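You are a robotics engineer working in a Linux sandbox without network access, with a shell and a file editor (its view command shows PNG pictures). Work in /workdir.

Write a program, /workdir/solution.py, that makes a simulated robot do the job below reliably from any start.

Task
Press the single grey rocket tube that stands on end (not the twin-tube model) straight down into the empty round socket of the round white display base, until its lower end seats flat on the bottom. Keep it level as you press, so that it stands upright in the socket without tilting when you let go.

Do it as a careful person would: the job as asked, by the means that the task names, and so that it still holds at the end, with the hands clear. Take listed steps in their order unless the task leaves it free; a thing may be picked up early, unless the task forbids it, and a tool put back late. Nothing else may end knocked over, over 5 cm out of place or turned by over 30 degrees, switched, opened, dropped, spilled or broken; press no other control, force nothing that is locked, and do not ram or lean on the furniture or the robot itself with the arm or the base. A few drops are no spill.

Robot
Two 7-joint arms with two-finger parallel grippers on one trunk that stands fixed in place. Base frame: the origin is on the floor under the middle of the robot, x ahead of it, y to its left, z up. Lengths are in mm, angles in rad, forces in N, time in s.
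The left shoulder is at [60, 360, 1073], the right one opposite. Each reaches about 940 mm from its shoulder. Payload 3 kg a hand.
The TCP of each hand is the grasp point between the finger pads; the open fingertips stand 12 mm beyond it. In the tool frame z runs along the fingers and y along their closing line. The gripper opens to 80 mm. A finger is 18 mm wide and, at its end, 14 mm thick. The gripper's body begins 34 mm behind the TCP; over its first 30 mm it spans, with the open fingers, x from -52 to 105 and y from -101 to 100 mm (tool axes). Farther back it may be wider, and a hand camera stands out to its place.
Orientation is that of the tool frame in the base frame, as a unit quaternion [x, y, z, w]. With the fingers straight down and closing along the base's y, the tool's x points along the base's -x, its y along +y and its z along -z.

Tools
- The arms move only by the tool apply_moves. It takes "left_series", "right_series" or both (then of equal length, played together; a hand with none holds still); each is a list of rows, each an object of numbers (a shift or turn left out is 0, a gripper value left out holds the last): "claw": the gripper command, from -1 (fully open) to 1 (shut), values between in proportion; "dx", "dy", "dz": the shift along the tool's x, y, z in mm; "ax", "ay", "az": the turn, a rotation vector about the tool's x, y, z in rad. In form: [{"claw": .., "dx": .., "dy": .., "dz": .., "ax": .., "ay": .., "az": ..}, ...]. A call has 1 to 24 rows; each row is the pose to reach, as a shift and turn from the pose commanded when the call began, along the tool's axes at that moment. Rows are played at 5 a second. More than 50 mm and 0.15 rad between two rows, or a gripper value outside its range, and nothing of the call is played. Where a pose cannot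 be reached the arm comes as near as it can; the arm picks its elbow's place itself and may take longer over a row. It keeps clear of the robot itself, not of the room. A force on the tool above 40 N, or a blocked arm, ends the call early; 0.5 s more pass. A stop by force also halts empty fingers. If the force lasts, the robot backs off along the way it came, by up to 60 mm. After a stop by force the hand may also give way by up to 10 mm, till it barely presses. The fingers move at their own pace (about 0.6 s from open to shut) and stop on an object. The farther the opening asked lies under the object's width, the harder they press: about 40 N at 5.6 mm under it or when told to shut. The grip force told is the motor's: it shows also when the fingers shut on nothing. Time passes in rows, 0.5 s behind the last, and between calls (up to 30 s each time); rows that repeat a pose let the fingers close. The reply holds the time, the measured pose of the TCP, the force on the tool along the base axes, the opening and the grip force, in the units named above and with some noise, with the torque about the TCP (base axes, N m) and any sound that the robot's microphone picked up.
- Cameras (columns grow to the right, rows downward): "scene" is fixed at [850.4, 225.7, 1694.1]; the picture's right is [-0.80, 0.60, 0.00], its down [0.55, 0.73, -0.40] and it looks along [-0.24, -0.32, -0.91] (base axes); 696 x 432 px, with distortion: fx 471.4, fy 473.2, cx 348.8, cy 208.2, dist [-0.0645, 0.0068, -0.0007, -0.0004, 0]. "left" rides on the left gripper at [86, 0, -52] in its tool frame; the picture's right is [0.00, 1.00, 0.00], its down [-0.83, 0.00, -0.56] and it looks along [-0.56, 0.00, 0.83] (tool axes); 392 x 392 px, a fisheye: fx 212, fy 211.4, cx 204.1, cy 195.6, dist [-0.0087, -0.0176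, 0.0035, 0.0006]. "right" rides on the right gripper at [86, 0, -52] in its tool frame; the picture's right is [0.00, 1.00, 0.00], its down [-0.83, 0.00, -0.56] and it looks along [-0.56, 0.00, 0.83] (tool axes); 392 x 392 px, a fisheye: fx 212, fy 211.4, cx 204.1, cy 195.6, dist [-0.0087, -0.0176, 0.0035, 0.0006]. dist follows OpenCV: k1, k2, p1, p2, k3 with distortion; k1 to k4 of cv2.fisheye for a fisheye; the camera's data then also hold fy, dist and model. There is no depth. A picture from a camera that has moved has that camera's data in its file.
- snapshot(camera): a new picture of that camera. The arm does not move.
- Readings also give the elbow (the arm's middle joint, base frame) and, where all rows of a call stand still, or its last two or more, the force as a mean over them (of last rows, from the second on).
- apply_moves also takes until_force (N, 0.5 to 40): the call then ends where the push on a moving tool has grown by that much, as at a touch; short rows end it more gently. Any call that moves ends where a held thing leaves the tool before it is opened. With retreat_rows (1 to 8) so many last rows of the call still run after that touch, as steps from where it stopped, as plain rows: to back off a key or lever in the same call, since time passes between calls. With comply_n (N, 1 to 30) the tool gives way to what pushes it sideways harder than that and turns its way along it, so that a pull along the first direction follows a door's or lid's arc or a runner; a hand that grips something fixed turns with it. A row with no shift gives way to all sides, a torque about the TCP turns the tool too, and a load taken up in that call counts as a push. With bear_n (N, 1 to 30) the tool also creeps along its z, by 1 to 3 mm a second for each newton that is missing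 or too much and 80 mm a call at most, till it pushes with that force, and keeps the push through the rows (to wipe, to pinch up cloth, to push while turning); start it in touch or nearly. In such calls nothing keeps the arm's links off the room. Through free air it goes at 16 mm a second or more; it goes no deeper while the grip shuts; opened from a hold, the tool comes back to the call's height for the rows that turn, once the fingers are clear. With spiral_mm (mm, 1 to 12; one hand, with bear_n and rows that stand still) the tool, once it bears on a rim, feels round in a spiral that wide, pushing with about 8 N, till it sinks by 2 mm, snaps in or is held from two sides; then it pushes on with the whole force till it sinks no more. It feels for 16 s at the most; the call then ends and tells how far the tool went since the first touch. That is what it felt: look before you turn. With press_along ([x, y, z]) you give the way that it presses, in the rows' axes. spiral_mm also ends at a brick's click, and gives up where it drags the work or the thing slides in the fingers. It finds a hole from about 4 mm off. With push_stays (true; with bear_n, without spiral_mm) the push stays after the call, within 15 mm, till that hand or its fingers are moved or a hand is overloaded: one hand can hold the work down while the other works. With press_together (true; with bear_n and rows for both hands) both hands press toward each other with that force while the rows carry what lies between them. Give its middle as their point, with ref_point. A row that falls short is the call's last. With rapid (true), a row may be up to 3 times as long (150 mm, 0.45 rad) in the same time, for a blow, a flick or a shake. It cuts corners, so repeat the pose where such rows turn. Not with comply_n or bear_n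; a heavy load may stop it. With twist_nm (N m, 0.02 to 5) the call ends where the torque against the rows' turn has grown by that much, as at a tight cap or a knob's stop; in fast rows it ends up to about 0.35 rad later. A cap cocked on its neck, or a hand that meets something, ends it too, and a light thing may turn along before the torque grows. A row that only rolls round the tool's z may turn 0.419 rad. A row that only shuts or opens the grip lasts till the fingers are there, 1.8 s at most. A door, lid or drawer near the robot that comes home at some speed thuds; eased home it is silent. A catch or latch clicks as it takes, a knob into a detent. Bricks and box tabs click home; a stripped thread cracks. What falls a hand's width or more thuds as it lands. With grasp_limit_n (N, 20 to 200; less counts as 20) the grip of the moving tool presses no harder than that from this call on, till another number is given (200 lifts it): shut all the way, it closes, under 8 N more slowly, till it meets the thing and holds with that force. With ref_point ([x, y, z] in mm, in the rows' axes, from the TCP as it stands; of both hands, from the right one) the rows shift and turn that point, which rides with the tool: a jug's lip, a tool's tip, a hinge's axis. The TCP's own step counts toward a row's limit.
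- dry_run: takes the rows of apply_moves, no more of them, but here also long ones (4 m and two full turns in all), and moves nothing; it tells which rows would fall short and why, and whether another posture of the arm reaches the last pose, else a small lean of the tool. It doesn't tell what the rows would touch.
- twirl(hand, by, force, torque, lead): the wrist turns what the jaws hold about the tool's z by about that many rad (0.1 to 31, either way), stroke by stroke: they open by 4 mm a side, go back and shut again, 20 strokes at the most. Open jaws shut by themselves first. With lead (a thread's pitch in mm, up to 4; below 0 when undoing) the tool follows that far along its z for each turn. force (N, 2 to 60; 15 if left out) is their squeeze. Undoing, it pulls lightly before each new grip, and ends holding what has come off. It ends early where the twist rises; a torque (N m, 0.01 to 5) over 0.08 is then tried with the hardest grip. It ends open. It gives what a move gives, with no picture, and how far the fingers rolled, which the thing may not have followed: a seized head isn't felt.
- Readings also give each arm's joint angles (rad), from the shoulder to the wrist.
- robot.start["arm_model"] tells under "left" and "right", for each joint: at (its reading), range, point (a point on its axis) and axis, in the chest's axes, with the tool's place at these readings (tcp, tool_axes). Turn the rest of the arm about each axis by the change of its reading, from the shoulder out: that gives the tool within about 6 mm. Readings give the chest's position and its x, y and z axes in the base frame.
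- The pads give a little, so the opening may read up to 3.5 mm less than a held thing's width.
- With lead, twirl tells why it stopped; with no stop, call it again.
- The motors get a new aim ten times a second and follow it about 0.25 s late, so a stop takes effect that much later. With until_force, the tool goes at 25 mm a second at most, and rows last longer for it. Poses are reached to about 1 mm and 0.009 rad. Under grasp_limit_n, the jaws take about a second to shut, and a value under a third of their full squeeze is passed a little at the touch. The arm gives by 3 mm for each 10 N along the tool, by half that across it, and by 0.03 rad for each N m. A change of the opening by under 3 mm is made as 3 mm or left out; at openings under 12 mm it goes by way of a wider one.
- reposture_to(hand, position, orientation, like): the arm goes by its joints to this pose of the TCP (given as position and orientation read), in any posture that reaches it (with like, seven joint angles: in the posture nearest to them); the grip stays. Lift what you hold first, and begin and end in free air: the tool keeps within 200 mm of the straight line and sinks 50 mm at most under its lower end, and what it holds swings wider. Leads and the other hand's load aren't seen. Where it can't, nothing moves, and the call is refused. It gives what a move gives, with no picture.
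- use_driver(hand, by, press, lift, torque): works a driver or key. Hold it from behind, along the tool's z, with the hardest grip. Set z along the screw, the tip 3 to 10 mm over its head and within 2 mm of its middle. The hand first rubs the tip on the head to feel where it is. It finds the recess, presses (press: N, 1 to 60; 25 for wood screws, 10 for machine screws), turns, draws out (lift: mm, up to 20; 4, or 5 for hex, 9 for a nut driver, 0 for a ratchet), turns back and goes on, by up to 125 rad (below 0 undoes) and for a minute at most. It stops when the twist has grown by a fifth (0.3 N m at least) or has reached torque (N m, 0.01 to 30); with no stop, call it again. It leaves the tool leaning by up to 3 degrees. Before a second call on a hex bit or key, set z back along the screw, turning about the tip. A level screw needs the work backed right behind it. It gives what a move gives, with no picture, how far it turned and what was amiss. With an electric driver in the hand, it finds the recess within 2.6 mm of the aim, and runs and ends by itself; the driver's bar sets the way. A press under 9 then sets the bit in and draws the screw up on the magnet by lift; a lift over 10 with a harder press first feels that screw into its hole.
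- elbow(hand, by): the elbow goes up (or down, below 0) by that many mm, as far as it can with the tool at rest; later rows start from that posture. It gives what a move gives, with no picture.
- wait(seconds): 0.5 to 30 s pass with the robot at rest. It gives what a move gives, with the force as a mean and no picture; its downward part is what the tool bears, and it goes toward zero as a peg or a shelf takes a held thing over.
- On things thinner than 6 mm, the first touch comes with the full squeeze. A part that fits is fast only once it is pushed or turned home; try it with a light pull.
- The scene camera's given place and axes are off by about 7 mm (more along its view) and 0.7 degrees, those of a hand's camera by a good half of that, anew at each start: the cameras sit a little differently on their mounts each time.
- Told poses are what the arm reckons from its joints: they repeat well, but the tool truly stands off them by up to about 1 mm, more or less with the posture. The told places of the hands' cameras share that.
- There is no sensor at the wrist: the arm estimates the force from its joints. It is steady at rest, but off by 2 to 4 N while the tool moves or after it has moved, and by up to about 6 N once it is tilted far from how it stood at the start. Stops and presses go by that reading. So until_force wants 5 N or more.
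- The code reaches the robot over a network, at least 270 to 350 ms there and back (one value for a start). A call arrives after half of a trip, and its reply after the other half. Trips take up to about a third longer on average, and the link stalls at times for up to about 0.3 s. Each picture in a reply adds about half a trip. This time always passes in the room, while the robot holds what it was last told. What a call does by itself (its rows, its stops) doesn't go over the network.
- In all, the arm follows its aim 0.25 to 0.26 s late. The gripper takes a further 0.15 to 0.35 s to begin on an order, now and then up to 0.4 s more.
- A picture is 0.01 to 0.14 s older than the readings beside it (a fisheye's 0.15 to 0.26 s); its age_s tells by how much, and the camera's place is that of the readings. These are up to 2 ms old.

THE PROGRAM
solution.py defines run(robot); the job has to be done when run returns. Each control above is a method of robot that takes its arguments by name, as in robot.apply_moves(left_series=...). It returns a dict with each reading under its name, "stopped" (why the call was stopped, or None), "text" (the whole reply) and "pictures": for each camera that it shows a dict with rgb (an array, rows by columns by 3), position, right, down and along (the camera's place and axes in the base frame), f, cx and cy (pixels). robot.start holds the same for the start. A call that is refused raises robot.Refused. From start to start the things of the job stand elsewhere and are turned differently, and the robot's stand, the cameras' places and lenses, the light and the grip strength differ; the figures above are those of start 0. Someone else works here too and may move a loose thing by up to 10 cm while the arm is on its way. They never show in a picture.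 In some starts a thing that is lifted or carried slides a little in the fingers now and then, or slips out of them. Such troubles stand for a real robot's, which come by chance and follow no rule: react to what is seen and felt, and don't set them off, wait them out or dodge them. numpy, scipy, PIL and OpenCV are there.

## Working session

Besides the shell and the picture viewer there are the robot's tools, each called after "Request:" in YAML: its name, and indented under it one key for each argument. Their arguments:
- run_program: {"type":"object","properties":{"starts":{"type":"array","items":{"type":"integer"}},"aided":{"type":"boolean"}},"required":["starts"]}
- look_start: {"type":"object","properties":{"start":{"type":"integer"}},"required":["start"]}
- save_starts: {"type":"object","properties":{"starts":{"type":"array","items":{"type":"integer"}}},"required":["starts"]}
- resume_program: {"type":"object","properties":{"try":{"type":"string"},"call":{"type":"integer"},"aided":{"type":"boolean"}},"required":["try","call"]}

Start 0 reads:
time: 0.0
left_position: [509.2, 275.9, 1055.3]
left_orientation: [0.0, 1.0, 0.0, 0.0]
left_force: [0.0, 0.0, 0.0]
left_wrist_torque: [0.0, 0.0, 0.0]
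left_width: 80.0
left_grip_force: 0.0
left_joint angles: [0.096, -0.253, 0.086, 2.393, 0.026, 1.002, 0.166]
left_elbow: [60.1, 353.0, 1400.0]
right_position: [543.0, -235.3, 1111.3]
right_orientation: [0.0, 1.0, 0.0, 0.0]
right_force: [0.0, 0.0, 0.0]
right_wrist_torque: [0.0, 0.0, 0.0]
right_width: 80.0
right_grip_force: 0.2
right_joint angles: [0.148, -0.175, 0.098, 2.162, 0.019, 1.154, 0.237]
right_elbow: [84.0, -348.1, 1398.2]
chest position: [0.0, 0.0, 1073.0]
chest axes: [[1.0, -0.0002, 0.0], [0.0002, 1.0, 0.0], [0.0, 0.0, 1.0]]
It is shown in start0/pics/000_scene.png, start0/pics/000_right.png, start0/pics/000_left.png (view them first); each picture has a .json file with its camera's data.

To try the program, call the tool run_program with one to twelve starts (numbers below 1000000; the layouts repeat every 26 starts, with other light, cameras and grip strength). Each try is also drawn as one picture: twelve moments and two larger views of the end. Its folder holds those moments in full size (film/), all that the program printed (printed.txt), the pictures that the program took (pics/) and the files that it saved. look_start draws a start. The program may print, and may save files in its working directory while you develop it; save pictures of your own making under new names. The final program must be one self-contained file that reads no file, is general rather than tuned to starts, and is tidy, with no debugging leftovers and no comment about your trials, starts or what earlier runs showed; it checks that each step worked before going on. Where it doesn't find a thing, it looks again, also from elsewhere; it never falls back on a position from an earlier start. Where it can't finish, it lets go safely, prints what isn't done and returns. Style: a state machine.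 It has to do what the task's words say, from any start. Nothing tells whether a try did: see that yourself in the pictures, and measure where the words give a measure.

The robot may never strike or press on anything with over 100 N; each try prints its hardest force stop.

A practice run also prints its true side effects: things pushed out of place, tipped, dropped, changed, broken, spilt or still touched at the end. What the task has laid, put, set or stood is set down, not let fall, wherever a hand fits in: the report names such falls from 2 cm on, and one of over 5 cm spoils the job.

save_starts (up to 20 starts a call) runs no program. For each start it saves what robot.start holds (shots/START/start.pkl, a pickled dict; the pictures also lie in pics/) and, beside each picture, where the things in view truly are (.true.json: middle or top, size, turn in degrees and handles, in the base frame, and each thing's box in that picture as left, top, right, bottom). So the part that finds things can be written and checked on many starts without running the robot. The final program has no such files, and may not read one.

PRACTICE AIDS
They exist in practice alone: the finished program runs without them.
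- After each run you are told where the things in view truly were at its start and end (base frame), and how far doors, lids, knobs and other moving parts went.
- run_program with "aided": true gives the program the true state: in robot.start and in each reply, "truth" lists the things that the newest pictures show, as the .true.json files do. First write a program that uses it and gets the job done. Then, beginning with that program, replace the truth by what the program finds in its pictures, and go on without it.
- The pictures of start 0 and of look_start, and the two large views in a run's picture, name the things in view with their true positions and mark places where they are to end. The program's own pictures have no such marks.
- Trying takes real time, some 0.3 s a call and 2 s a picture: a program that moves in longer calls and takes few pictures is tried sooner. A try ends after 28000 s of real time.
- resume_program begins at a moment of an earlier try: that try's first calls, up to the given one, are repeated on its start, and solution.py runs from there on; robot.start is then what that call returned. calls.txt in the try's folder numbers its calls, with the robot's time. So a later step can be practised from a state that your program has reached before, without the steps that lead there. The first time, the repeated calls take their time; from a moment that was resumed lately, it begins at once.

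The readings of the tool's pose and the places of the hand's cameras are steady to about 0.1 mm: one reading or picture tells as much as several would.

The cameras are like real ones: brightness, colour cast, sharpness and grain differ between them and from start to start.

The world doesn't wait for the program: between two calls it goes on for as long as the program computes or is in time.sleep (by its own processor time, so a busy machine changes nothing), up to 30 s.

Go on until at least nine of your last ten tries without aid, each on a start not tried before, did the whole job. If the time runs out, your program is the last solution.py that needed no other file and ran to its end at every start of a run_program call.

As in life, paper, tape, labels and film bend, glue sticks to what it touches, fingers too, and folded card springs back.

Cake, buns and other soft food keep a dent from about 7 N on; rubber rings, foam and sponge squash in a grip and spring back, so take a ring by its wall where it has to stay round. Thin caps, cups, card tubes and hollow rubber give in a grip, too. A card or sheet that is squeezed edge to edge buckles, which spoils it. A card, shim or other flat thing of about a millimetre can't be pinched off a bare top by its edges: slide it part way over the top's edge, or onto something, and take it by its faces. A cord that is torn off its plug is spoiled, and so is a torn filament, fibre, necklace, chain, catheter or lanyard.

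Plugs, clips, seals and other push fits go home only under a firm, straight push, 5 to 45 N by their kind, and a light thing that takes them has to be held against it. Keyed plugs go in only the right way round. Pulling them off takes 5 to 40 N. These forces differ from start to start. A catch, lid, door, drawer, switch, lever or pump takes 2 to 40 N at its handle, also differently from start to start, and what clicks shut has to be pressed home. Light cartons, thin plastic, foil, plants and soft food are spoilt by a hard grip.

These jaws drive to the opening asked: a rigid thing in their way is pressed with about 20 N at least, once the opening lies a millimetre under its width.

```bash
cd /workdir; ls -laR . | head -50; cat start0/pics/*.json; nproc; python3 -c "import cv2, scipy, numpy; print(cv2.__version__, scipy.__version__, numpy.__version__)"
```

```text
.:
total 16
drwxr-xr-x  4 agent agent 4096 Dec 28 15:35 .
drwxr-xr-x 22 root  root  4096 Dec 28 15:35 ..
drwxr-xr-x  2 agent agent 4096 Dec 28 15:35 pics
drwxr-xr-x  3 agent agent 4096 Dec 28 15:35 start0

./pics:
total 8
drwxr-xr-x 2 agent agent 4096 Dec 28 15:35 .
drwxr-xr-x 4 agent agent 4096 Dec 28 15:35 ..

./start0:
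total 12
drwxr-xr-x 3 agent agent 4096 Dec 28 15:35 .
drwxr-xr-x 4 agent agent 4096 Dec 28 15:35 ..
drwxr-xr-x 2 agent agent 4096 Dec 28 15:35 pics

./start0/pics:
total 892
drwxr-xr-x 2 agent agent   4096 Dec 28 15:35 .
drwxr-xr-x 3 agent agent   4096 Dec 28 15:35 ..
-rw-r--r-- 1 agent agent    268 Jan  1  1970 000_left.json
-rw-r--r-- 1 agent agent 193717 Jan  1  1970 000_left.png
-rw-r--r-- 1 agent agent    270 Jan  1  1970 000_right.json
-rw-r--r-- 1 agent agent 212745 Jan  1  1970 000_right.png
-rw-r--r-- 1 agent agent    275 Jan  1  1970 000_scene.json
-rw-r--r-- 1 agent agent 481268 Jan  1  1970 000_scene.png
{"position": [422.8, 276.0, 1106.3], "right": [-0.002, 1.0, 0.0005], "down": [0.8264, 0.0013, 0.5632], "along": [0.5632, 0.0015, -0.8264], "f": 212.0, "cx": 204.1, "cy": 195.6, "fy": 211.4, "dist": [-0.0087, -0.0176, 0.0035, 0.0006], "model": "fisheye", "age_s": 0.18}{"position": [456.4, -234.6, 1162.8], "right": [-0.0014, 1.0, 0.001], "down": [0.8263, 0.0006, 0.5632], "along": [0.5632, 0.0016, -0.8263], "f": 212.0, "cx": 204.1, "cy": 195.6, "fy": 211.4, "dist": [-0.0087, -0.0176, 0.0035, 0.0006], "model": "fisheye", "age_s": 0.181}{"position": [850.4, 225.7, 1694.1], "right": [-0.8031, 0.5958, 0.0], "down": [0.545, 0.7346, -0.4042], "along": [-0.2409, -0.3246, -0.9147], "f": 471.4, "cx": 348.8, "cy": 208.2, "fy": 473.2, "dist": [-0.0645, 0.0068, -0.0007, -0.0004, 0], "model": "radial", "age_s": 0.082}2
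4.12.0 1.16.1 2.3.5
```

View /workdir/start0/pics/000_scene.png

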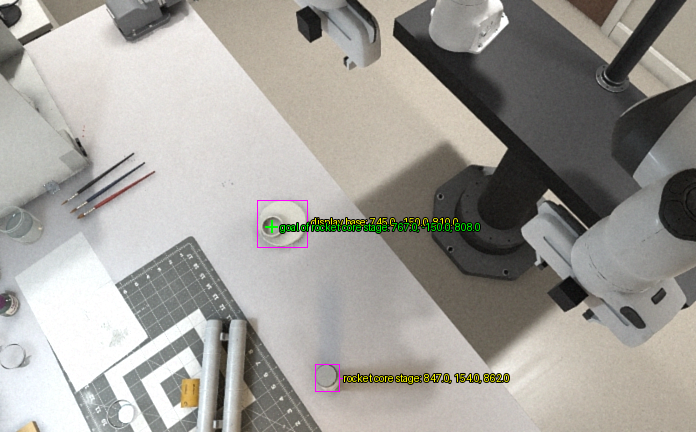

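View /workdir/start0/pics/000_right.png

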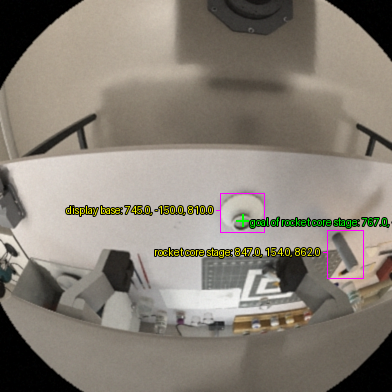

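View /workdir/start0/pics/000_left.png

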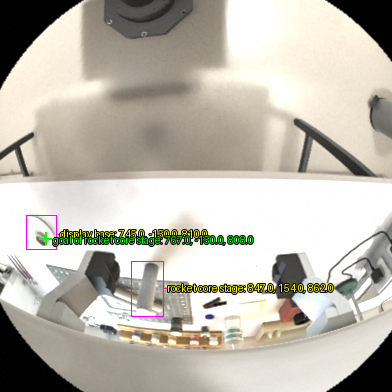

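Request:
save_starts:
  starts: [0,1,2,3,4,5,6,7,8,9,10,11,12,13,14,15,16,17,18,19]

```text
shots/0: start.pkl, pics/000_scene.true.json, pics/000_right.true.json, pics/000_left.true.json
shots/1: start.pkl, pics/000_scene.true.json, pics/000_right.true.json, pics/000_left.true.json
shots/2: start.pkl, pics/000_scene.true.json, pics/000_right.true.json, pics/000_left.true.json
shots/3: start.pkl, pics/000_scene.true.json, pics/000_right.true.json, pics/000_left.true.json
shots/4: start.pkl, pics/000_scene.true.json, pics/000_right.true.json, pics/000_left.true.json
shots/5: start.pkl, pics/000_scene.true.json, pics/000_right.true.json, pics/000_left.true.json
shots/6: start.pkl, pics/000_scene.true.json, pics/000_right.true.json, pics/000_left.true.json
shots/7: start.pkl, pics/000_scene.true.json, pics/000_right.true.json, pics/000_left.true.json
shots/8: start.pkl, pics/000_scene.true.json, pics/000_right.true.json, pics/000_left.true.json
shots/9: start.pkl, pics/000_scene.true.json, pics/000_right.true.json, pics/000_left.true.json
shots/10: start.pkl, pics/000_scene.true.json, pics/000_right.true.json, pics/000_left.true.json
shots/11: start.pkl, pics/000_scene.true.json, pics/000_right.true.json, pics/000_left.true.json
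shots/12: start.pkl, pics/000_scene.true.json, pics/000_right.true.json, pics/000_left.true.json
shots/13: start.pkl, pics/000_scene.true.json, pics/000_right.true.json, pics/000_left.true.json
shots/14: start.pkl, pics/000_scene.true.json, pics/000_right.true.json, pics/000_left.true.json
shots/15: start.pkl, pics/000_scene.true.json, pics/000_right.true.json, pics/000_left.true.json
shots/16: start.pkl, pics/000_scene.true.json, pics/000_right.true.json, pics/000_left.true.json
shots/17: start.pkl, pics/000_scene.true.json, pics/000_right.true.json, pics/000_left.true.json
shots/18: start.pkl, pics/000_scene.true.json, pics/000_right.true.json, pics/000_left.true.json
shots/19: start.pkl, pics/000_scene.true.json, pics/000_right.true.json, pics/000_left.true.json
```

```bash
cd /workdir; ls -R shots/0; cat shots/0/pics/*.true.json; python3 -c "
import pickle
d=pickle.load(open('shots/0/start.pkl','rb'))
for k,v in d.items():
    if k=='pictures':
        for c,p in v.items(): print(c,{a:(b if a!='rgb' else b.shape) for a,b in p.items()})
    else: print(k,repr(v))
"
```

```text
shots/0:
pics
start.pkl

shots/0/pics:
000_left.json
000_left.png
000_left.true.json
000_right.json
000_right.png
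000_right.true.json
000_scene.json
000_scene.png
000_scene.true.json
{"time_s": 0.0, "things": [{"name": "rocket core stage", "centre": [847.0, 154.0, 862.0], "size": [36.0, 36.0, 125.0], "yaw": 93.0, "tilt": 0, "foot_top_z": [800.0, 925.0], "box": [131, 261, 163, 316]}, {"name": "display base socket", "top": [767.0, -150.0, 808.0], "size": [39.0, 39.0], "yaw": -90.0}, {"name": "display base", "centre": [745.0, -150.0, 810.0], "size": [100.0, 100.0, 20.0], "yaw": -90.0, "tilt": 0, "foot_top_z": [800.0, 820.0], "box": [26, 215, 56, 249]}]}{"time_s": 0.0, "things": [{"name": "rocket core stage", "centre": [847.0, 154.0, 862.0], "size": [36.0, 36.0, 125.0], "yaw": 93.0, "tilt": 0, "foot_top_z": [800.0, 925.0], "box": [327, 230, 363, 278]}, {"name": "display base socket", "top": [767.0, -150.0, 808.0], "size": [39.0, 39.0], "yaw": -90.0}, {"name": "display base", "centre": [745.0, -150.0, 810.0], "size": [100.0, 100.0, 20.0], "yaw": -90.0, "tilt": 0, "foot_top_z": [800.0, 820.0], "box": [220, 193, 264, 232]}]}{"time_s": 0.0, "things": [{"name": "rocket core stage", "centre": [847.0, 154.0, 862.0], "size": [36.0, 36.0, 125.0], "yaw": 93.0, "tilt": 0, "foot_top_z": [800.0, 925.0], "box": [315, 364, 339, 391]}, {"name": "display base socket", "top": [767.0, -150.0, 808.0], "size": [39.0, 39.0], "yaw": -90.0}, {"name": "display base", "centre": [745.0, -150.0, 810.0], "size": [100.0, 100.0, 20.0], "yaw": -90.0, "tilt": 0, "foot_top_z": [800.0, 820.0], "box": [257, 200, 307, 247]}]}stopped None
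text 'time: 0.0\nleft_position: [509.2, 275.9, 1055.3]\nleft_orientation: [0.0, 1.0, 0.0, 0.0]\nleft_force: [0.0, 0.0, 0.0]\nleft_wrist_torque: [0.0, 0.0, 0.0]\nleft_width: 80.0\nleft_grip_force: 0.0\nleft_joint angles: [0.096, -0.253, 0.086, 2.393, 0.026, 1.002, 0.166]\nleft_elbow: [60.1, 353.0, 1400.0]\nright_position: [543.0, -235.3, 1111.3]\nright_orientation: [0.0, 1.0, 0.0, 0.0]\nright_force: [0.0, 0.0, 0.0]\nright_wrist_torque: [0.0, 0.0, 0.0]\nright_width: 80.0\nright_grip_force: 0.2\nright_joint angles: [0.148, -0.175, 0.098, 2.162, 0.019, 1.154, 0.237]\nright_elbow: [84.0, -348.1, 1398.2]\nchest position: [0.0, 0.0, 1073.0]\nchest axes: [[1.0, -0.0002, 0.0], [0.0002, 1.0, 0.0], [0.0, 0.0, 1.0]]'
time 0.0
left_position [509.2, 275.9, 1055.3]
left_orientation [0.0, 1.0, 0.0, 0.0]
left_force [0.0, 0.0, 0.0]
left_wrist_torque [0.0, 0.0, 0.0]
left_width 80.0
left_grip_force 0.0
left_joint angles [0.096, -0.253, 0.086, 2.393, 0.026, 1.002, 0.166]
left_elbow [60.1, 353.0, 1400.0]
right_position [543.0, -235.3, 1111.3]
right_orientation [0.0, 1.0, 0.0, 0.0]
right_force [0.0, 0.0, 0.0]
right_wrist_torque [0.0, 0.0, 0.0]
right_width 80.0
right_grip_force 0.2
right_joint angles [0.148, -0.175, 0.098, 2.162, 0.019, 1.154, 0.237]
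right_elbow [84.0, -348.1, 1398.2]
chest position [0.0, 0.0, 1073.0]
chest axes [[1.0, -0.0002, 0.0], [0.0002, 1.0, 0.0], [0.0, 0.0, 1.0]]
scene {'position': array([ 850.4,  225.7, 1694.1]), 'right': array([-0.8031,  0.5958,  0.    ]), 'down': array([ 0.545 ,  0.7346, -0.4042]), 'along': array([-0.2409, -0.3246, -0.9147]), 'f': 471.4, 'cx': 348.8, 'cy': 208.2, 'fy': 473.2, 'dist': array([-0.0645,  0.0068, -0.0007, -0.0004,  0.    ]), 'model': 'radial', 'age_s': 0.082, 'rgb': (432, 696, 3)}
right {'position': array([ 456.4, -234.6, 1162.8]), 'right': array([-0.0014,  1.    ,  0.001 ]), 'down': array([8.263e-01, 6.000e-04, 5.632e-01]), 'along': array([ 0.5632,  0.0016, -0.8263]), 'f': 212.0, 'cx': 204.1, 'cy': 195.6, 'fy': 211.4, 'dist': array([-0.0087, -0.0176,  0.0035,  0.0006]), 'model': 'fisheye', 'age_s': 0.181, 'rgb': (392, 392, 3)}
left {'position': array([ 422.8,  276. , 1106.3]), 'right': array([-2.e-03,  1.e+00,  5.e-04]), 'down': array([0.8264, 0.0013, 0.5632]), 'along': array([ 0.5632,  0.0015, -0.8264]), 'f': 212.0, 'cx': 204.1, 'cy': 195.6, 'fy': 211.4, 'dist': array([-0.0087, -0.0176,  0.0035,  0.0006]), 'model': 'fisheye', 'age_s': 0.18, 'rgb': (392, 392, 3)}
arm_model {'left': {'at': [0.09652, -0.25325, 0.08482, 2.39215, 0.02583, 1.00217, 0.16493], 'range': [[-2.86234, 2.86234], [-1.72788, 1.72788], [-2.86234, 2.86234], [0.10472, 3.03687], [-2.86234, 2.86234], [-0.57596, 3.12414], [-3.64774, 2.07694]], 'point': [[60.0, 360.0, 0.0], [60.0, 360.0, 0.0], [-18.8, 367.6, 305.9], [59.7, 353.0, 326.5], [422.3, 290.5, 189.2], [422.3, 290.5, 189.2], [509.1, 276.0, 82.2]], 'axis': [[0.0, 0.0, -1.0], [0.0964, 0.9953, 0.0], [0.2495, -0.0242, -0.9681], [0.1777, 0.9839, 0.0212], [-0.8312, 0.1385, 0.5385], [0.1641, 0.9865, -0.0005], [0.0001, 0.0005, 1.0]], 'slides': [False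, False, False, False, False, False, False], 'tcp': [509.1, 275.9, -17.8], 'tool_axes': [[-1.0, -0.0002, 0.0001], [-0.0002, 1.0, -0.0005], [-0.0001, -0.0005, -1.0]]}, 'right': {'at': [0.14888, -0.17488, 0.09826, 2.16229, 0.01868, 1.15314, 0.23806], 'range': [[-2.86234, 2.86234], [-1.72788, 1.72788], [-2.86234, 2.86234], [0.10472, 3.03687], [-2.86234, 2.86234], [-0.57596, 3.12414], [-3.64774, 2.07694]], 'point': [[60.0, -360.0, 0.0], [60.0, -360.0, 0.0], [5.6, -368.2, 311.2], [84.4, -348.2, 325.5], [457.6, -256.0, 245.2], [457.6, -256.0, 245.2], [543.2, -235.2, 138.3]], 'axis': [[0.0, 0.0, 1.0], [-0.1484, 0.9889, 0.0], [-0.1721, -0.0258, 0.9847], [-0.2431, 0.9698, -0.0171], [0.8884, 0.2156, -0.4053], [-0.2358, 0.9718, -0.0001], [0.0003, 0.0, -1.0]], 'slides': [False, False, False, False, False, False, False], 'tcp': [543.2, -235.2, 38.3], 'tool_axes': [[-1.0, 0.0, -0.0003], [0.0, 1.0, 0.0], [0.0003, 0.0, -1.0]]}}
```

Request:
save_starts:
  starts: [20,21,22,23,24,25,26,27,28,29,30,31,32,33,34,35,36,37,38,39]

```text
shots/20: start.pkl, pics/000_scene.true.json, pics/000_right.true.json, pics/000_left.true.json
shots/21: start.pkl, pics/000_scene.true.json, pics/000_right.true.json, pics/000_left.true.json
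shots/22: start.pkl, pics/000_scene.true.json, pics/000_right.true.json, pics/000_left.true.json
shots/23: start.pkl, pics/000_scene.true.json, pics/000_right.true.json, pics/000_left.true.json
shots/24: start.pkl, pics/000_scene.true.json, pics/000_right.true.json, pics/000_left.true.json
shots/25: start.pkl, pics/000_scene.true.json, pics/000_right.true.json, pics/000_left.true.json
shots/26: start.pkl, pics/000_scene.true.json, pics/000_right.true.json, pics/000_left.true.json
shots/27: start.pkl, pics/000_scene.true.json, pics/000_right.true.json, pics/000_left.true.json
shots/28: start.pkl, pics/000_scene.true.json, pics/000_right.true.json, pics/000_left.true.json
shots/29: start.pkl, pics/000_scene.true.json, pics/000_right.true.json, pics/000_left.true.json
shots/30: start.pkl, pics/000_scene.true.json, pics/000_right.true.json, pics/000_left.true.json
shots/31: start.pkl, pics/000_scene.true.json, pics/000_right.true.json, pics/000_left.true.json
shots/32: start.pkl, pics/000_scene.true.json, pics/000_right.true.json, pics/000_left.true.json
shots/33: start.pkl, pics/000_scene.true.json, pics/000_right.true.json, pics/000_left.true.json
shots/34: start.pkl, pics/000_scene.true.json, pics/000_right.true.json, pics/000_left.true.json
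shots/35: start.pkl, pics/000_scene.true.json, pics/000_right.true.json, pics/000_left.true.json
shots/36: start.pkl, pics/000_scene.true.json, pics/000_right.true.json, pics/000_left.true.json
shots/37: start.pkl, pics/000_scene.true.json, pics/000_right.true.json, pics/000_left.true.json
shots/38: start.pkl, pics/000_scene.true.json, pics/000_right.true.json, pics/000_left.true.json
shots/39: start.pkl, pics/000_scene.true.json, pics/000_right.true.json, pics/000_left.true.json
```

```bash
cd /workdir; cat > ov.py <<'E'
import pickle, json, numpy as np, cv2
for s in range(40):
    d=pickle.load(open(f'shots/{s}/start.pkl','rb'))
    T={}
    vis=''
    for c in ['scene','left','right']:
        t=json.load(open(f'shots/{s}/pics/000_{c}.true.json'))['things']
        vis+=c[0]+':'+''.join(x['name'][0] for x in t)+' '
        for x in t: T[x['name']]=x
    p=d['pictures']['scene']
    r=T.get('rocket core stage',{});b=T.get('display base',{});k=T.get('display base socket',{})
    print(s,r.get('centre'),r.get('size'),b.get('centre'),b.get('size'),b.get('yaw'),k.get('top'),k.get('size'),vis,set(T)-{'rocket core stage','display base','display base socket'})
    print('     ',p['position'],p['along'],p['f'],p['rgb'].shape,d['left_position'],d['right_position'],d['chest position'],d['pictures']['left']['f'],d['pictures']['left']['rgb'].shape)
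for k in range(0,40,6):
    ims=[]
    for s in range(k,k+6):
        if s<40:
            im=pickle.load(open(f'shots/{s}/start.pkl','rb'))['pictures']['scene']['rgb'][:,:,::-1].copy()
            im=cv2.resize(im,(696,432))
            cv2.putText(im,str(s),(5,20),0,0.7,(0,0,255),2)
        else: im=np.zeros((432,696,3),np.uint8)
        ims.append(im)
    cv2.imwrite(f'pics/ov{k}.png',np.vstack([np.hstack(ims[i:i+2]) for i in (0,2,4)]))
E
python3 ov.py
```

```text
0 [847.0, 154.0, 862.0] [36.0, 36.0, 125.0] [745.0, -150.0, 810.0] [100.0, 100.0, 20.0] -90.0 [767.0, -150.0, 808.0] [39.0, 39.0] s:rdd l:rdd r:rdd  set()
      [ 850.4  225.7 1694.1] [-0.2409 -0.3246 -0.9147] 471.4 (432, 696, 3) [509.2, 275.9, 1055.3] [543.0, -235.3, 1111.3] [0.0, 0.0, 1073.0] 212.0 (392, 392, 3)
1 [780.0, 36.0, 862.0] [36.0, 36.0, 125.0] [695.0, -150.0, 810.0] [100.0, 100.0, 20.0] -90.0 [717.0, -150.0, 808.0] [39.0, 39.0] s:rddusbsc l:rddusbsc r:rddusbsc  {'stirring stick', 'spring clamp', 'black clamp handle', 'coarse sanding stick', 'unpainted model wing'}
      [ 920.3  -13.9 1698.4] [-0.3743  0.0388 -0.9265] 561.8 (432, 696, 3) [609.0, 304.5, 1035.7] [461.9, -255.1, 1056.3] [0.2, -0.1, 1073.0] 212.0 (392, 392, 3)
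2 [568.0, 133.0, 862.0] [36.0, 36.0, 125.0] [695.0, -50.0, 810.0] [100.0, 100.0, 20.0] -90.0 [717.0, -50.0, 808.0] [39.0, 39.0] s:rdd l:rdd r:rdd  set()
      [ 5.0500e+02 -6.0000e-01  1.7099e+03] [ 0.0352  0.0486 -0.9982] 561.8 (432, 696, 3) [475.0, 318.3, 1107.6] [533.0, -200.5, 1037.3] [0.0, 0.1, 1073.0] 212.0 (392, 392, 3)
3 [724.0, 206.0, 862.0] [36.0, 36.0, 125.0] [795.0, -100.0, 810.0] [100.0, 100.0, 20.0] -90.0 [817.0, -100.0, 808.0] [39.0, 39.0] s:rdd l:rdd r:rdd  set()
      [ 781.5    9.3 1716.3] [-0.2122  0.062  -0.9753] 482.2 (432, 696, 3) [442.0, 268.6, 1075.4] [669.8, -146.0, 1104.2] [-0.1, 0.1, 1073.1] 212.0 (392, 392, 3)
4 [639.0, 143.0, 862.0] [36.0, 36.0, 125.0] [695.0, -100.0, 810.0] [100.0, 100.0, 20.0] -90.0 [717.0, -100.0, 808.0] [39.0, 39.0] s:rdd l:rdd r:rdd  set()
      [ 599.7  121.9 1720.8] [-0.0603 -0.1606 -0.9852] 561.8 (432, 696, 3) [485.3, 272.4, 1038.3] [601.7, -129.8, 1116.3] [-0.0, 0.1, 1073.1] 212.0 (392, 392, 3)
5 [583.0, -43.0, 862.0] [36.0, 36.0, 125.0] [695.0, -100.0, 810.0] [100.0, 100.0, 20.0] -90.0 [717.0, -100.0, 808.0] [39.0, 39.0] s:rdd l:rdd r:rdd  set()
      [ 592.3  120.1 1669.7] [-0.082  -0.2584 -0.9626] 561.8 (432, 696, 3) [499.9, 152.7, 1022.7] [491.2, -229.2, 1103.3] [-0.0, 0.1, 1073.0] 212.0 (392, 392, 3)
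6 [816.0, 314.0, 862.0] [36.0, 36.0, 125.0] [745.0, -100.0, 810.0] [100.0, 100.0, 20.0] -90.0 [767.0, -100.0, 808.0] [39.0, 39.0] s:rdd l:rdd r:rdd  set()
      [ 775.   -98.5 1713.3] [-0.173   0.2807 -0.9441] 444.4 (432, 696, 3) [400.7, 324.4, 1049.1] [407.7, -46.3, 1076.0] [0.1, -0.0, 1072.9] 212.0 (392, 392, 3)
7 [682.0, 145.0, 862.0] [36.0, 36.0, 125.0] [795.0, -100.0, 810.0] [100.0, 100.0, 20.0] -90.0 [817.0, -100.0, 808.0] [39.0, 39.0] s:rdd l:rdd r:rdd  set()
      [ 832.2 -202.1 1649.7] [-0.2365  0.3169 -0.9185] 485.4 (432, 696, 3) [520.6, 230.3, 1028.0] [639.0, -199.3, 1114.7] [-0.0, -0.1, 1072.8] 212.0 (392, 392, 3)
8 [624.0, 197.0, 862.0] [36.0, 36.0, 125.0] [745.0, -100.0, 810.0] [100.0, 100.0, 20.0] -90.0 [767.0, -100.0, 808.0] [39.0, 39.0] s:rdd l:rdd r:rdd  set()
      [ 756.   145.4 1724.6] [-0.2159 -0.1531 -0.9643] 561.8 (432, 696, 3) [535.9, 287.9, 1059.4] [562.8, -96.6, 1078.7] [-0.0, -0.2, 1072.9] 212.0 (392, 392, 3)
9 [737.0, 65.0, 862.0] [36.0, 36.0, 125.0] [745.0, -100.0, 810.0] [100.0, 100.0, 20.0] -90.0 [767.0, -100.0, 808.0] [39.0, 39.0] s:rdd l:rdd r:rdd  set()
      [ 713.8   70.8 1711.1] [-0.1222 -0.1407 -0.9825] 561.8 (432, 696, 3) [592.0, 315.5, 1114.8] [576.2, -204.7, 1084.6] [0.3, -0.0, 1073.1] 212.0 (392, 392, 3)
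10 [827.0, 233.0, 862.0] [36.0, 36.0, 125.0] [745.0, -100.0, 810.0] [100.0, 100.0, 20.0] -90.0 [767.0, -100.0, 808.0] [39.0, 39.0] s:rdd l:rdd r:rdd  set()
      [ 514.7  243.6 1697.2] [ 0.2517 -0.2758 -0.9277] 561.8 (432, 696, 3) [577.5, 347.5, 1103.8] [599.8, -109.7, 1128.2] [0.1, 0.0, 1073.0] 212.0 (392, 392, 3)
11 [809.0, 1.0, 862.0] [36.0, 36.0, 125.0] [795.0, -150.0, 810.0] [100.0, 100.0, 20.0] -90.0 [817.0, -150.0, 808.0] [39.0, 39.0] s:rdd l:rdd r:rdd  set()
      [ 645.3 -141.8 1689.5] [ 0.0843  0.1274 -0.9883] 561.8 (432, 696, 3) [500.9, 199.7, 1030.2] [543.5, -243.6, 1089.5] [-0.1, 0.0, 1072.9] 212.0 (392, 392, 3)
12 [867.0, 27.0, 862.0] [36.0, 36.0, 125.0] [745.0, -150.0, 810.0] [100.0, 100.0, 20.0] -90.0 [767.0, -150.0, 808.0] [39.0, 39.0] s:rdd l:rdd r:rdd  set()
      [ 866.4 -143.2 1725.3] [-0.2754  0.1663 -0.9468] 561.8 (432, 696, 3) [574.5, 179.5, 1111.3] [478.1, -282.2, 1103.5] [-0.1, 0.0, 1072.8] 212.0 (392, 392, 3)
13 [634.0, 187.0, 862.0] [36.0, 36.0, 125.0] [745.0, -50.0, 810.0] [100.0, 100.0, 20.0] -90.0 [767.0, -50.0, 808.0] [39.0, 39.0] s:rdd l:rdd r:rdd  set()
      [ 781.6  -10.  1703.9] [-0.2834  0.1065 -0.9531] 477.4 (432, 696, 3) [451.5, 334.1, 1102.3] [478.5, -80.3, 1066.4] [0.1, -0.2, 1072.8] 212.0 (392, 392, 3)
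14 [662.0, 47.0, 862.0] [36.0, 36.0, 125.0] [695.0, -150.0, 810.0] [100.0, 100.0, 20.0] -90.0 [717.0, -150.0, 808.0] [39.0, 39.0] s:rddu l:rddu r:rddu  {'unpainted model wing'}
      [ 498.7  157.  1697.8] [ 0.1146 -0.3108 -0.9436] 561.8 (432, 696, 3) [551.6, 270.7, 1059.2] [577.2, -235.3, 1045.9] [-0.1, -0.0, 1072.9] 212.0 (392, 392, 3)
15 [689.0, -87.0, 862.0] [36.0, 36.0, 125.0] [795.0, -150.0, 810.0] [100.0, 100.0, 20.0] -90.0 [817.0, -150.0, 808.0] [39.0, 39.0] s:rdd l:rdd r:rdd  set()
      [ 712.1   -7.5 1732.7] [-0.1042 -0.1378 -0.985 ] 561.8 (432, 696, 3) [644.4, 200.7, 1124.3] [501.2, -343.4, 1079.2] [-0.2, -0.0, 1072.9] 212.0 (392, 392, 3)
16 [748.0, 46.0, 862.0] [36.0, 36.0, 125.0] [745.0, -50.0, 810.0] [100.0, 100.0, 20.0] -90.0 [767.0, -50.0, 808.0] [39.0, 39.0] s:rdd l:rdd r:rdd  set()
      [ 560.9  -76.1 1720.6] [ 0.121   0.1166 -0.9858] 561.8 (432, 696, 3) [556.5, 245.8, 1096.4] [502.9, -243.6, 1111.0] [0.1, 0.0, 1073.1] 212.0 (392, 392, 3)
17 [749.0, 157.0, 862.0] [36.0, 36.0, 125.0] [745.0, -100.0, 810.0] [100.0, 100.0, 20.0] -90.0 [767.0, -100.0, 808.0] [39.0, 39.0] s:rdd l:rdd r:rdd  set()
      [ 802.7 -197.4 1633.6] [-0.1387  0.3721 -0.9178] 515.0 (432, 696, 3) [502.5, 220.9, 1049.7] [524.7, -206.1, 1049.7] [-0.0, -0.1, 1073.0] 212.0 (392, 392, 3)
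18 [668.0, 160.0, 862.0] [36.0, 36.0, 125.0] [795.0, -100.0, 810.0] [100.0, 100.0, 20.0] -90.0 [817.0, -100.0, 808.0] [39.0, 39.0] s:rdd l:rdd r:rdd  set()
      [ 428.4   47.3 1715.6] [ 0.2828 -0.035  -0.9585] 501.2 (432, 696, 3) [524.0, 305.0, 1061.6] [508.9, -171.0, 1023.8] [0.1, 0.1, 1072.9] 212.0 (392, 392, 3)
19 [739.0, 38.0, 862.0] [36.0, 36.0, 125.0] [745.0, -50.0, 810.0] [100.0, 100.0, 20.0] -90.0 [767.0, -50.0, 808.0] [39.0, 39.0] s:rdd l:rdd r:rdd  set()
      [ 518.3   45.7 1738.9] [ 0.1722 -0.0798 -0.9818] 561.8 (432, 696, 3) [466.0, 251.8, 1130.9] [578.1, -236.3, 1061.0] [-0.0, -0.0, 1073.0] 212.0 (392, 392, 3)
20 [655.0, -103.0, 862.0] [36.0, 36.0, 125.0] [745.0, -150.0, 810.0] [100.0, 100.0, 20.0] -90.0 [767.0, -150.0, 808.0] [39.0, 39.0] s:rdd l:rdd r:rdd  set()
      [ 572.7 -136.9 1678.1] [ 0.0378  0.0538 -0.9978] 561.8 (432, 696, 3) [561.4, 96.8, 1072.2] [447.1, -279.0, 1052.6] [0.1, -0.1, 1072.9] 212.0 (392, 392, 3)
21 [628.0, 262.0, 862.0] [36.0, 36.0, 125.0] [695.0, -150.0, 810.0] [100.0, 100.0, 20.0] -90.0 [717.0, -150.0, 808.0] [39.0, 39.0] s:rdd l:rdd r:rdd  set()
      [ 630.5 -157.7 1717.1] [-0.1148  0.2543 -0.9603] 472.3 (432, 696, 3) [519.3, 309.0, 1053.1] [406.3, -61.2, 1060.4] [0.0, -0.0, 1073.0] 212.0 (392, 392, 3)
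22 [689.0, 274.0, 862.0] [36.0, 36.0, 125.0] [695.0, -100.0, 810.0] [100.0, 100.0, 20.0] -90.0 [717.0, -100.0, 808.0] [39.0, 39.0] s:rddt l:rddt r:rddt  {'twin booster model'}
      [ 747.   277.8 1709.3] [-0.2165 -0.2811 -0.9349] 505.0 (432, 696, 3) [533.5, 382.9, 1087.8] [679.8, -117.3, 1087.7] [0.0, -0.1, 1073.1] 212.0 (392, 392, 3)
23 [691.0, 10.0, 862.0] [36.0, 36.0, 125.0] [695.0, -150.0, 810.0] [100.0, 100.0, 20.0] -90.0 [717.0, -150.0, 808.0] [39.0, 39.0] s:rddubstsf l:rddubstsf r:rddubstsf  {'stirring stick', 'twin booster model', 'spring clamp', 'black clamp handle', 'flat sandpaper', 'unpainted model wing'}
      [ 481.8  -29.3 1682.9] [ 0.1683 -0.0505 -0.9844] 561.8 (432, 696, 3) [663.6, 216.6, 1049.5] [570.5, -290.0, 1046.2] [0.1, 0.1, 1073.0] 212.0 (392, 392, 3)
24 [740.0, -21.0, 862.0] [36.0, 36.0, 125.0] [795.0, -150.0, 810.0] [100.0, 100.0, 20.0] -90.0 [817.0, -150.0, 808.0] [39.0, 39.0] s:rdd l:rdd r:rdd  set()
      [ 902.3  -76.4 1659.4] [-0.3333  0.0926 -0.9383] 523.5 (432, 696, 3) [484.6, 198.8, 1048.8] [518.2, -229.6, 1031.1] [0.1, -0.1, 1073.0] 212.0 (392, 392, 3)
25 [635.0, 143.0, 862.0] [36.0, 36.0, 125.0] [745.0, -150.0, 810.0] [100.0, 100.0, 20.0] -90.0 [767.0, -150.0, 808.0] [39.0, 39.0] s:rdd l:rdd r:rdd  set()
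      [ 508.7  -81.  1728.2] [ 0.1162  0.1101 -0.9871] 561.8 (432, 696, 3) [554.2, 297.9, 1100.9] [557.4, -257.8, 1076.6] [0.1, -0.1, 1072.9] 212.0 (392, 392, 3)
26 [847.0, 154.0, 862.0] [36.0, 36.0, 125.0] [745.0, -150.0, 810.0] [100.0, 100.0, 20.0] -90.0 [767.0, -150.0, 808.0] [39.0, 39.0] s:rddus l:rddus r:rddus  {'stirring stick', 'unpainted model wing'}
      [ 634.3   84.7 1713.8] [ 0.0928 -0.1323 -0.9869] 561.8 (432, 696, 3) [585.9, 295.4, 1021.7] [598.5, -167.5, 1037.7] [-0.2, 0.1, 1073.0] 212.0 (392, 392, 3)
27 [780.0, 36.0, 862.0] [36.0, 36.0, 125.0] [695.0, -150.0, 810.0] [100.0, 100.0, 20.0] -90.0 [717.0, -150.0, 808.0] [39.0, 39.0] s:rddus l:rddus r:rddus  {'stirring stick', 'unpainted model wing'}
      [ 728.6  -68.9 1686.6] [-0.1461  0.0389 -0.9885] 561.8 (432, 696, 3) [621.1, 269.9, 1083.4] [624.9, -237.8, 1094.5] [0.1, 0.1, 1073.0] 212.0 (392, 392, 3)
28 [568.0, 133.0, 862.0] [36.0, 36.0, 125.0] [695.0, -50.0, 810.0] [100.0, 100.0, 20.0] -90.0 [717.0, -50.0, 808.0] [39.0, 39.0] s:rddwrfb l:rddwrfb r:rddwrfb  {'round brush', 'wide brush', 'booth fan switch', 'fine brush'}
      [ 559.5  127.9 1690.7] [-0.0517 -0.1532 -0.9868] 561.8 (432, 696, 3) [474.6, 236.0, 1127.4] [632.5, -189.0, 1022.8] [0.2, -0.1, 1072.9] 212.0 (392, 392, 3)
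29 [724.0, 206.0, 862.0] [36.0, 36.0, 125.0] [795.0, -100.0, 810.0] [100.0, 100.0, 20.0] -90.0 [817.0, -100.0, 808.0] [39.0, 39.0] s:rdd l:rdd r:rdd  set()
      [ 376.   151.3 1677.9] [ 0.3983 -0.1569 -0.9037] 524.8 (432, 696, 3) [581.6, 337.7, 1060.5] [625.3, -171.9, 1064.8] [-0.2, -0.0, 1072.9] 212.0 (392, 392, 3)
30 [639.0, 143.0, 862.0] [36.0, 36.0, 125.0] [695.0, -100.0, 810.0] [100.0, 100.0, 20.0] -90.0 [717.0, -100.0, 808.0] [39.0, 39.0] s:rdd l:rdd r:rdd  set()
      [ 372.4  152.2 1685.3] [ 0.2818 -0.2044 -0.9374] 525.8 (432, 696, 3) [545.8, 267.2, 1069.8] [502.5, -147.3, 1116.1] [-0.0, 0.1, 1073.1] 212.0 (392, 392, 3)
31 [583.0, -43.0, 862.0] [36.0, 36.0, 125.0] [695.0, -100.0, 810.0] [100.0, 100.0, 20.0] -90.0 [717.0, -100.0, 808.0] [39.0, 39.0] s:rddt l:rddt r:rddt  {'twin booster model'}
      [ 656.  -200.7 1706.2] [-0.1628  0.2016 -0.9658] 561.8 (432, 696, 3) [645.9, 158.2, 1067.7] [558.0, -378.6, 1031.3] [-0.1, 0.0, 1073.1] 212.0 (392, 392, 3)
32 [816.0, 314.0, 862.0] [36.0, 36.0, 125.0] [745.0, -100.0, 810.0] [100.0, 100.0, 20.0] -90.0 [767.0, -100.0, 808.0] [39.0, 39.0] s:rdd l:rdd r:rdd  set()
      [ 904.2  233.5 1730.6] [-0.293  -0.1947 -0.9361] 485.4 (432, 696, 3) [494.7, 415.5, 1111.0] [536.6, -129.8, 1116.8] [-0.0, -0.0, 1072.9] 212.0 (392, 392, 3)
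33 [682.0, 145.0, 862.0] [36.0, 36.0, 125.0] [795.0, -100.0, 810.0] [100.0, 100.0, 20.0] -90.0 [817.0, -100.0, 808.0] [39.0, 39.0] s:rdd l:rdd r:rdd  set()
      [ 784.3 -182.1 1675.7] [-0.2221  0.2739 -0.9358] 472.9 (432, 696, 3) [505.6, 219.8, 1099.5] [503.2, -120.8, 1121.8] [-0.1, 0.0, 1073.0] 212.0 (392, 392, 3)
34 [624.0, 197.0, 862.0] [36.0, 36.0, 125.0] [745.0, -100.0, 810.0] [100.0, 100.0, 20.0] -90.0 [767.0, -100.0, 808.0] [39.0, 39.0] s:rdd l:rdd r:rdd  set()
      [ 723.   126.3 1716. ] [-0.2023 -0.1482 -0.968 ] 561.8 (432, 696, 3) [511.3, 267.5, 1068.9] [629.1, -158.7, 1032.8] [0.1, -0.1, 1073.1] 212.0 (392, 392, 3)
35 [737.0, 65.0, 862.0] [36.0, 36.0, 125.0] [745.0, -100.0, 810.0] [100.0, 100.0, 20.0] -90.0 [767.0, -100.0, 808.0] [39.0, 39.0] s:rdd l:rdd r:rdd  set()
      [ 836.1   35.3 1680. ] [-0.2899 -0.1238 -0.949 ] 561.8 (432, 696, 3) [484.0, 203.6, 1068.4] [545.5, -266.3, 1064.9] [0.0, -0.0, 1073.0] 212.0 (392, 392, 3)
36 [827.0, 233.0, 862.0] [36.0, 36.0, 125.0] [745.0, -100.0, 810.0] [100.0, 100.0, 20.0] -90.0 [767.0, -100.0, 808.0] [39.0, 39.0] s:rdd l:rdd r:rdd  set()
      [ 893.6   23.  1694.9] [-0.3098  0.0676 -0.9484] 561.8 (432, 696, 3) [533.6, 358.3, 1021.3] [513.9, -137.2, 1045.3] [-0.1, -0.0, 1073.1] 212.0 (392, 392, 3)
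37 [809.0, 1.0, 862.0] [36.0, 36.0, 125.0] [795.0, -150.0, 810.0] [100.0, 100.0, 20.0] -90.0 [817.0, -150.0, 808.0] [39.0, 39.0] s:rdd l:rdd r:rdd  set()
      [ 919.1   71.4 1683.8] [-0.3481 -0.2254 -0.91  ] 561.8 (432, 696, 3) [610.9, 233.1, 1059.2] [545.1, -253.6, 1094.0] [0.1, 0.1, 1073.2] 212.0 (392, 392, 3)
38 [867.0, 27.0, 862.0] [36.0, 36.0, 125.0] [745.0, -150.0, 810.0] [100.0, 100.0, 20.0] -90.0 [767.0, -150.0, 808.0] [39.0, 39.0] s:rdd l:rdd r:rdd  set()
      [ 841.4  -47.3 1696.6] [-0.2011 -0.0822 -0.9761] 518.5 (432, 696, 3) [601.9, 161.6, 1054.4] [552.1, -284.0, 1088.5] [-0.1, 0.0, 1073.0] 212.0 (392, 392, 3)
39 [634.0, 187.0, 862.0] [36.0, 36.0, 125.0] [745.0, -50.0, 810.0] [100.0, 100.0, 20.0] -90.0 [767.0, -50.0, 808.0] [39.0, 39.0] s:rdd l:rdd r:rdd  set()
      [ 826.4   50.6 1660.4] [-0.3423  0.034  -0.939 ] 506.2 (432, 696, 3) [503.0, 252.0, 1056.6] [587.5, -160.7, 1044.9] [-0.0, 0.2, 1072.9] 212.0 (392, 392, 3)
```

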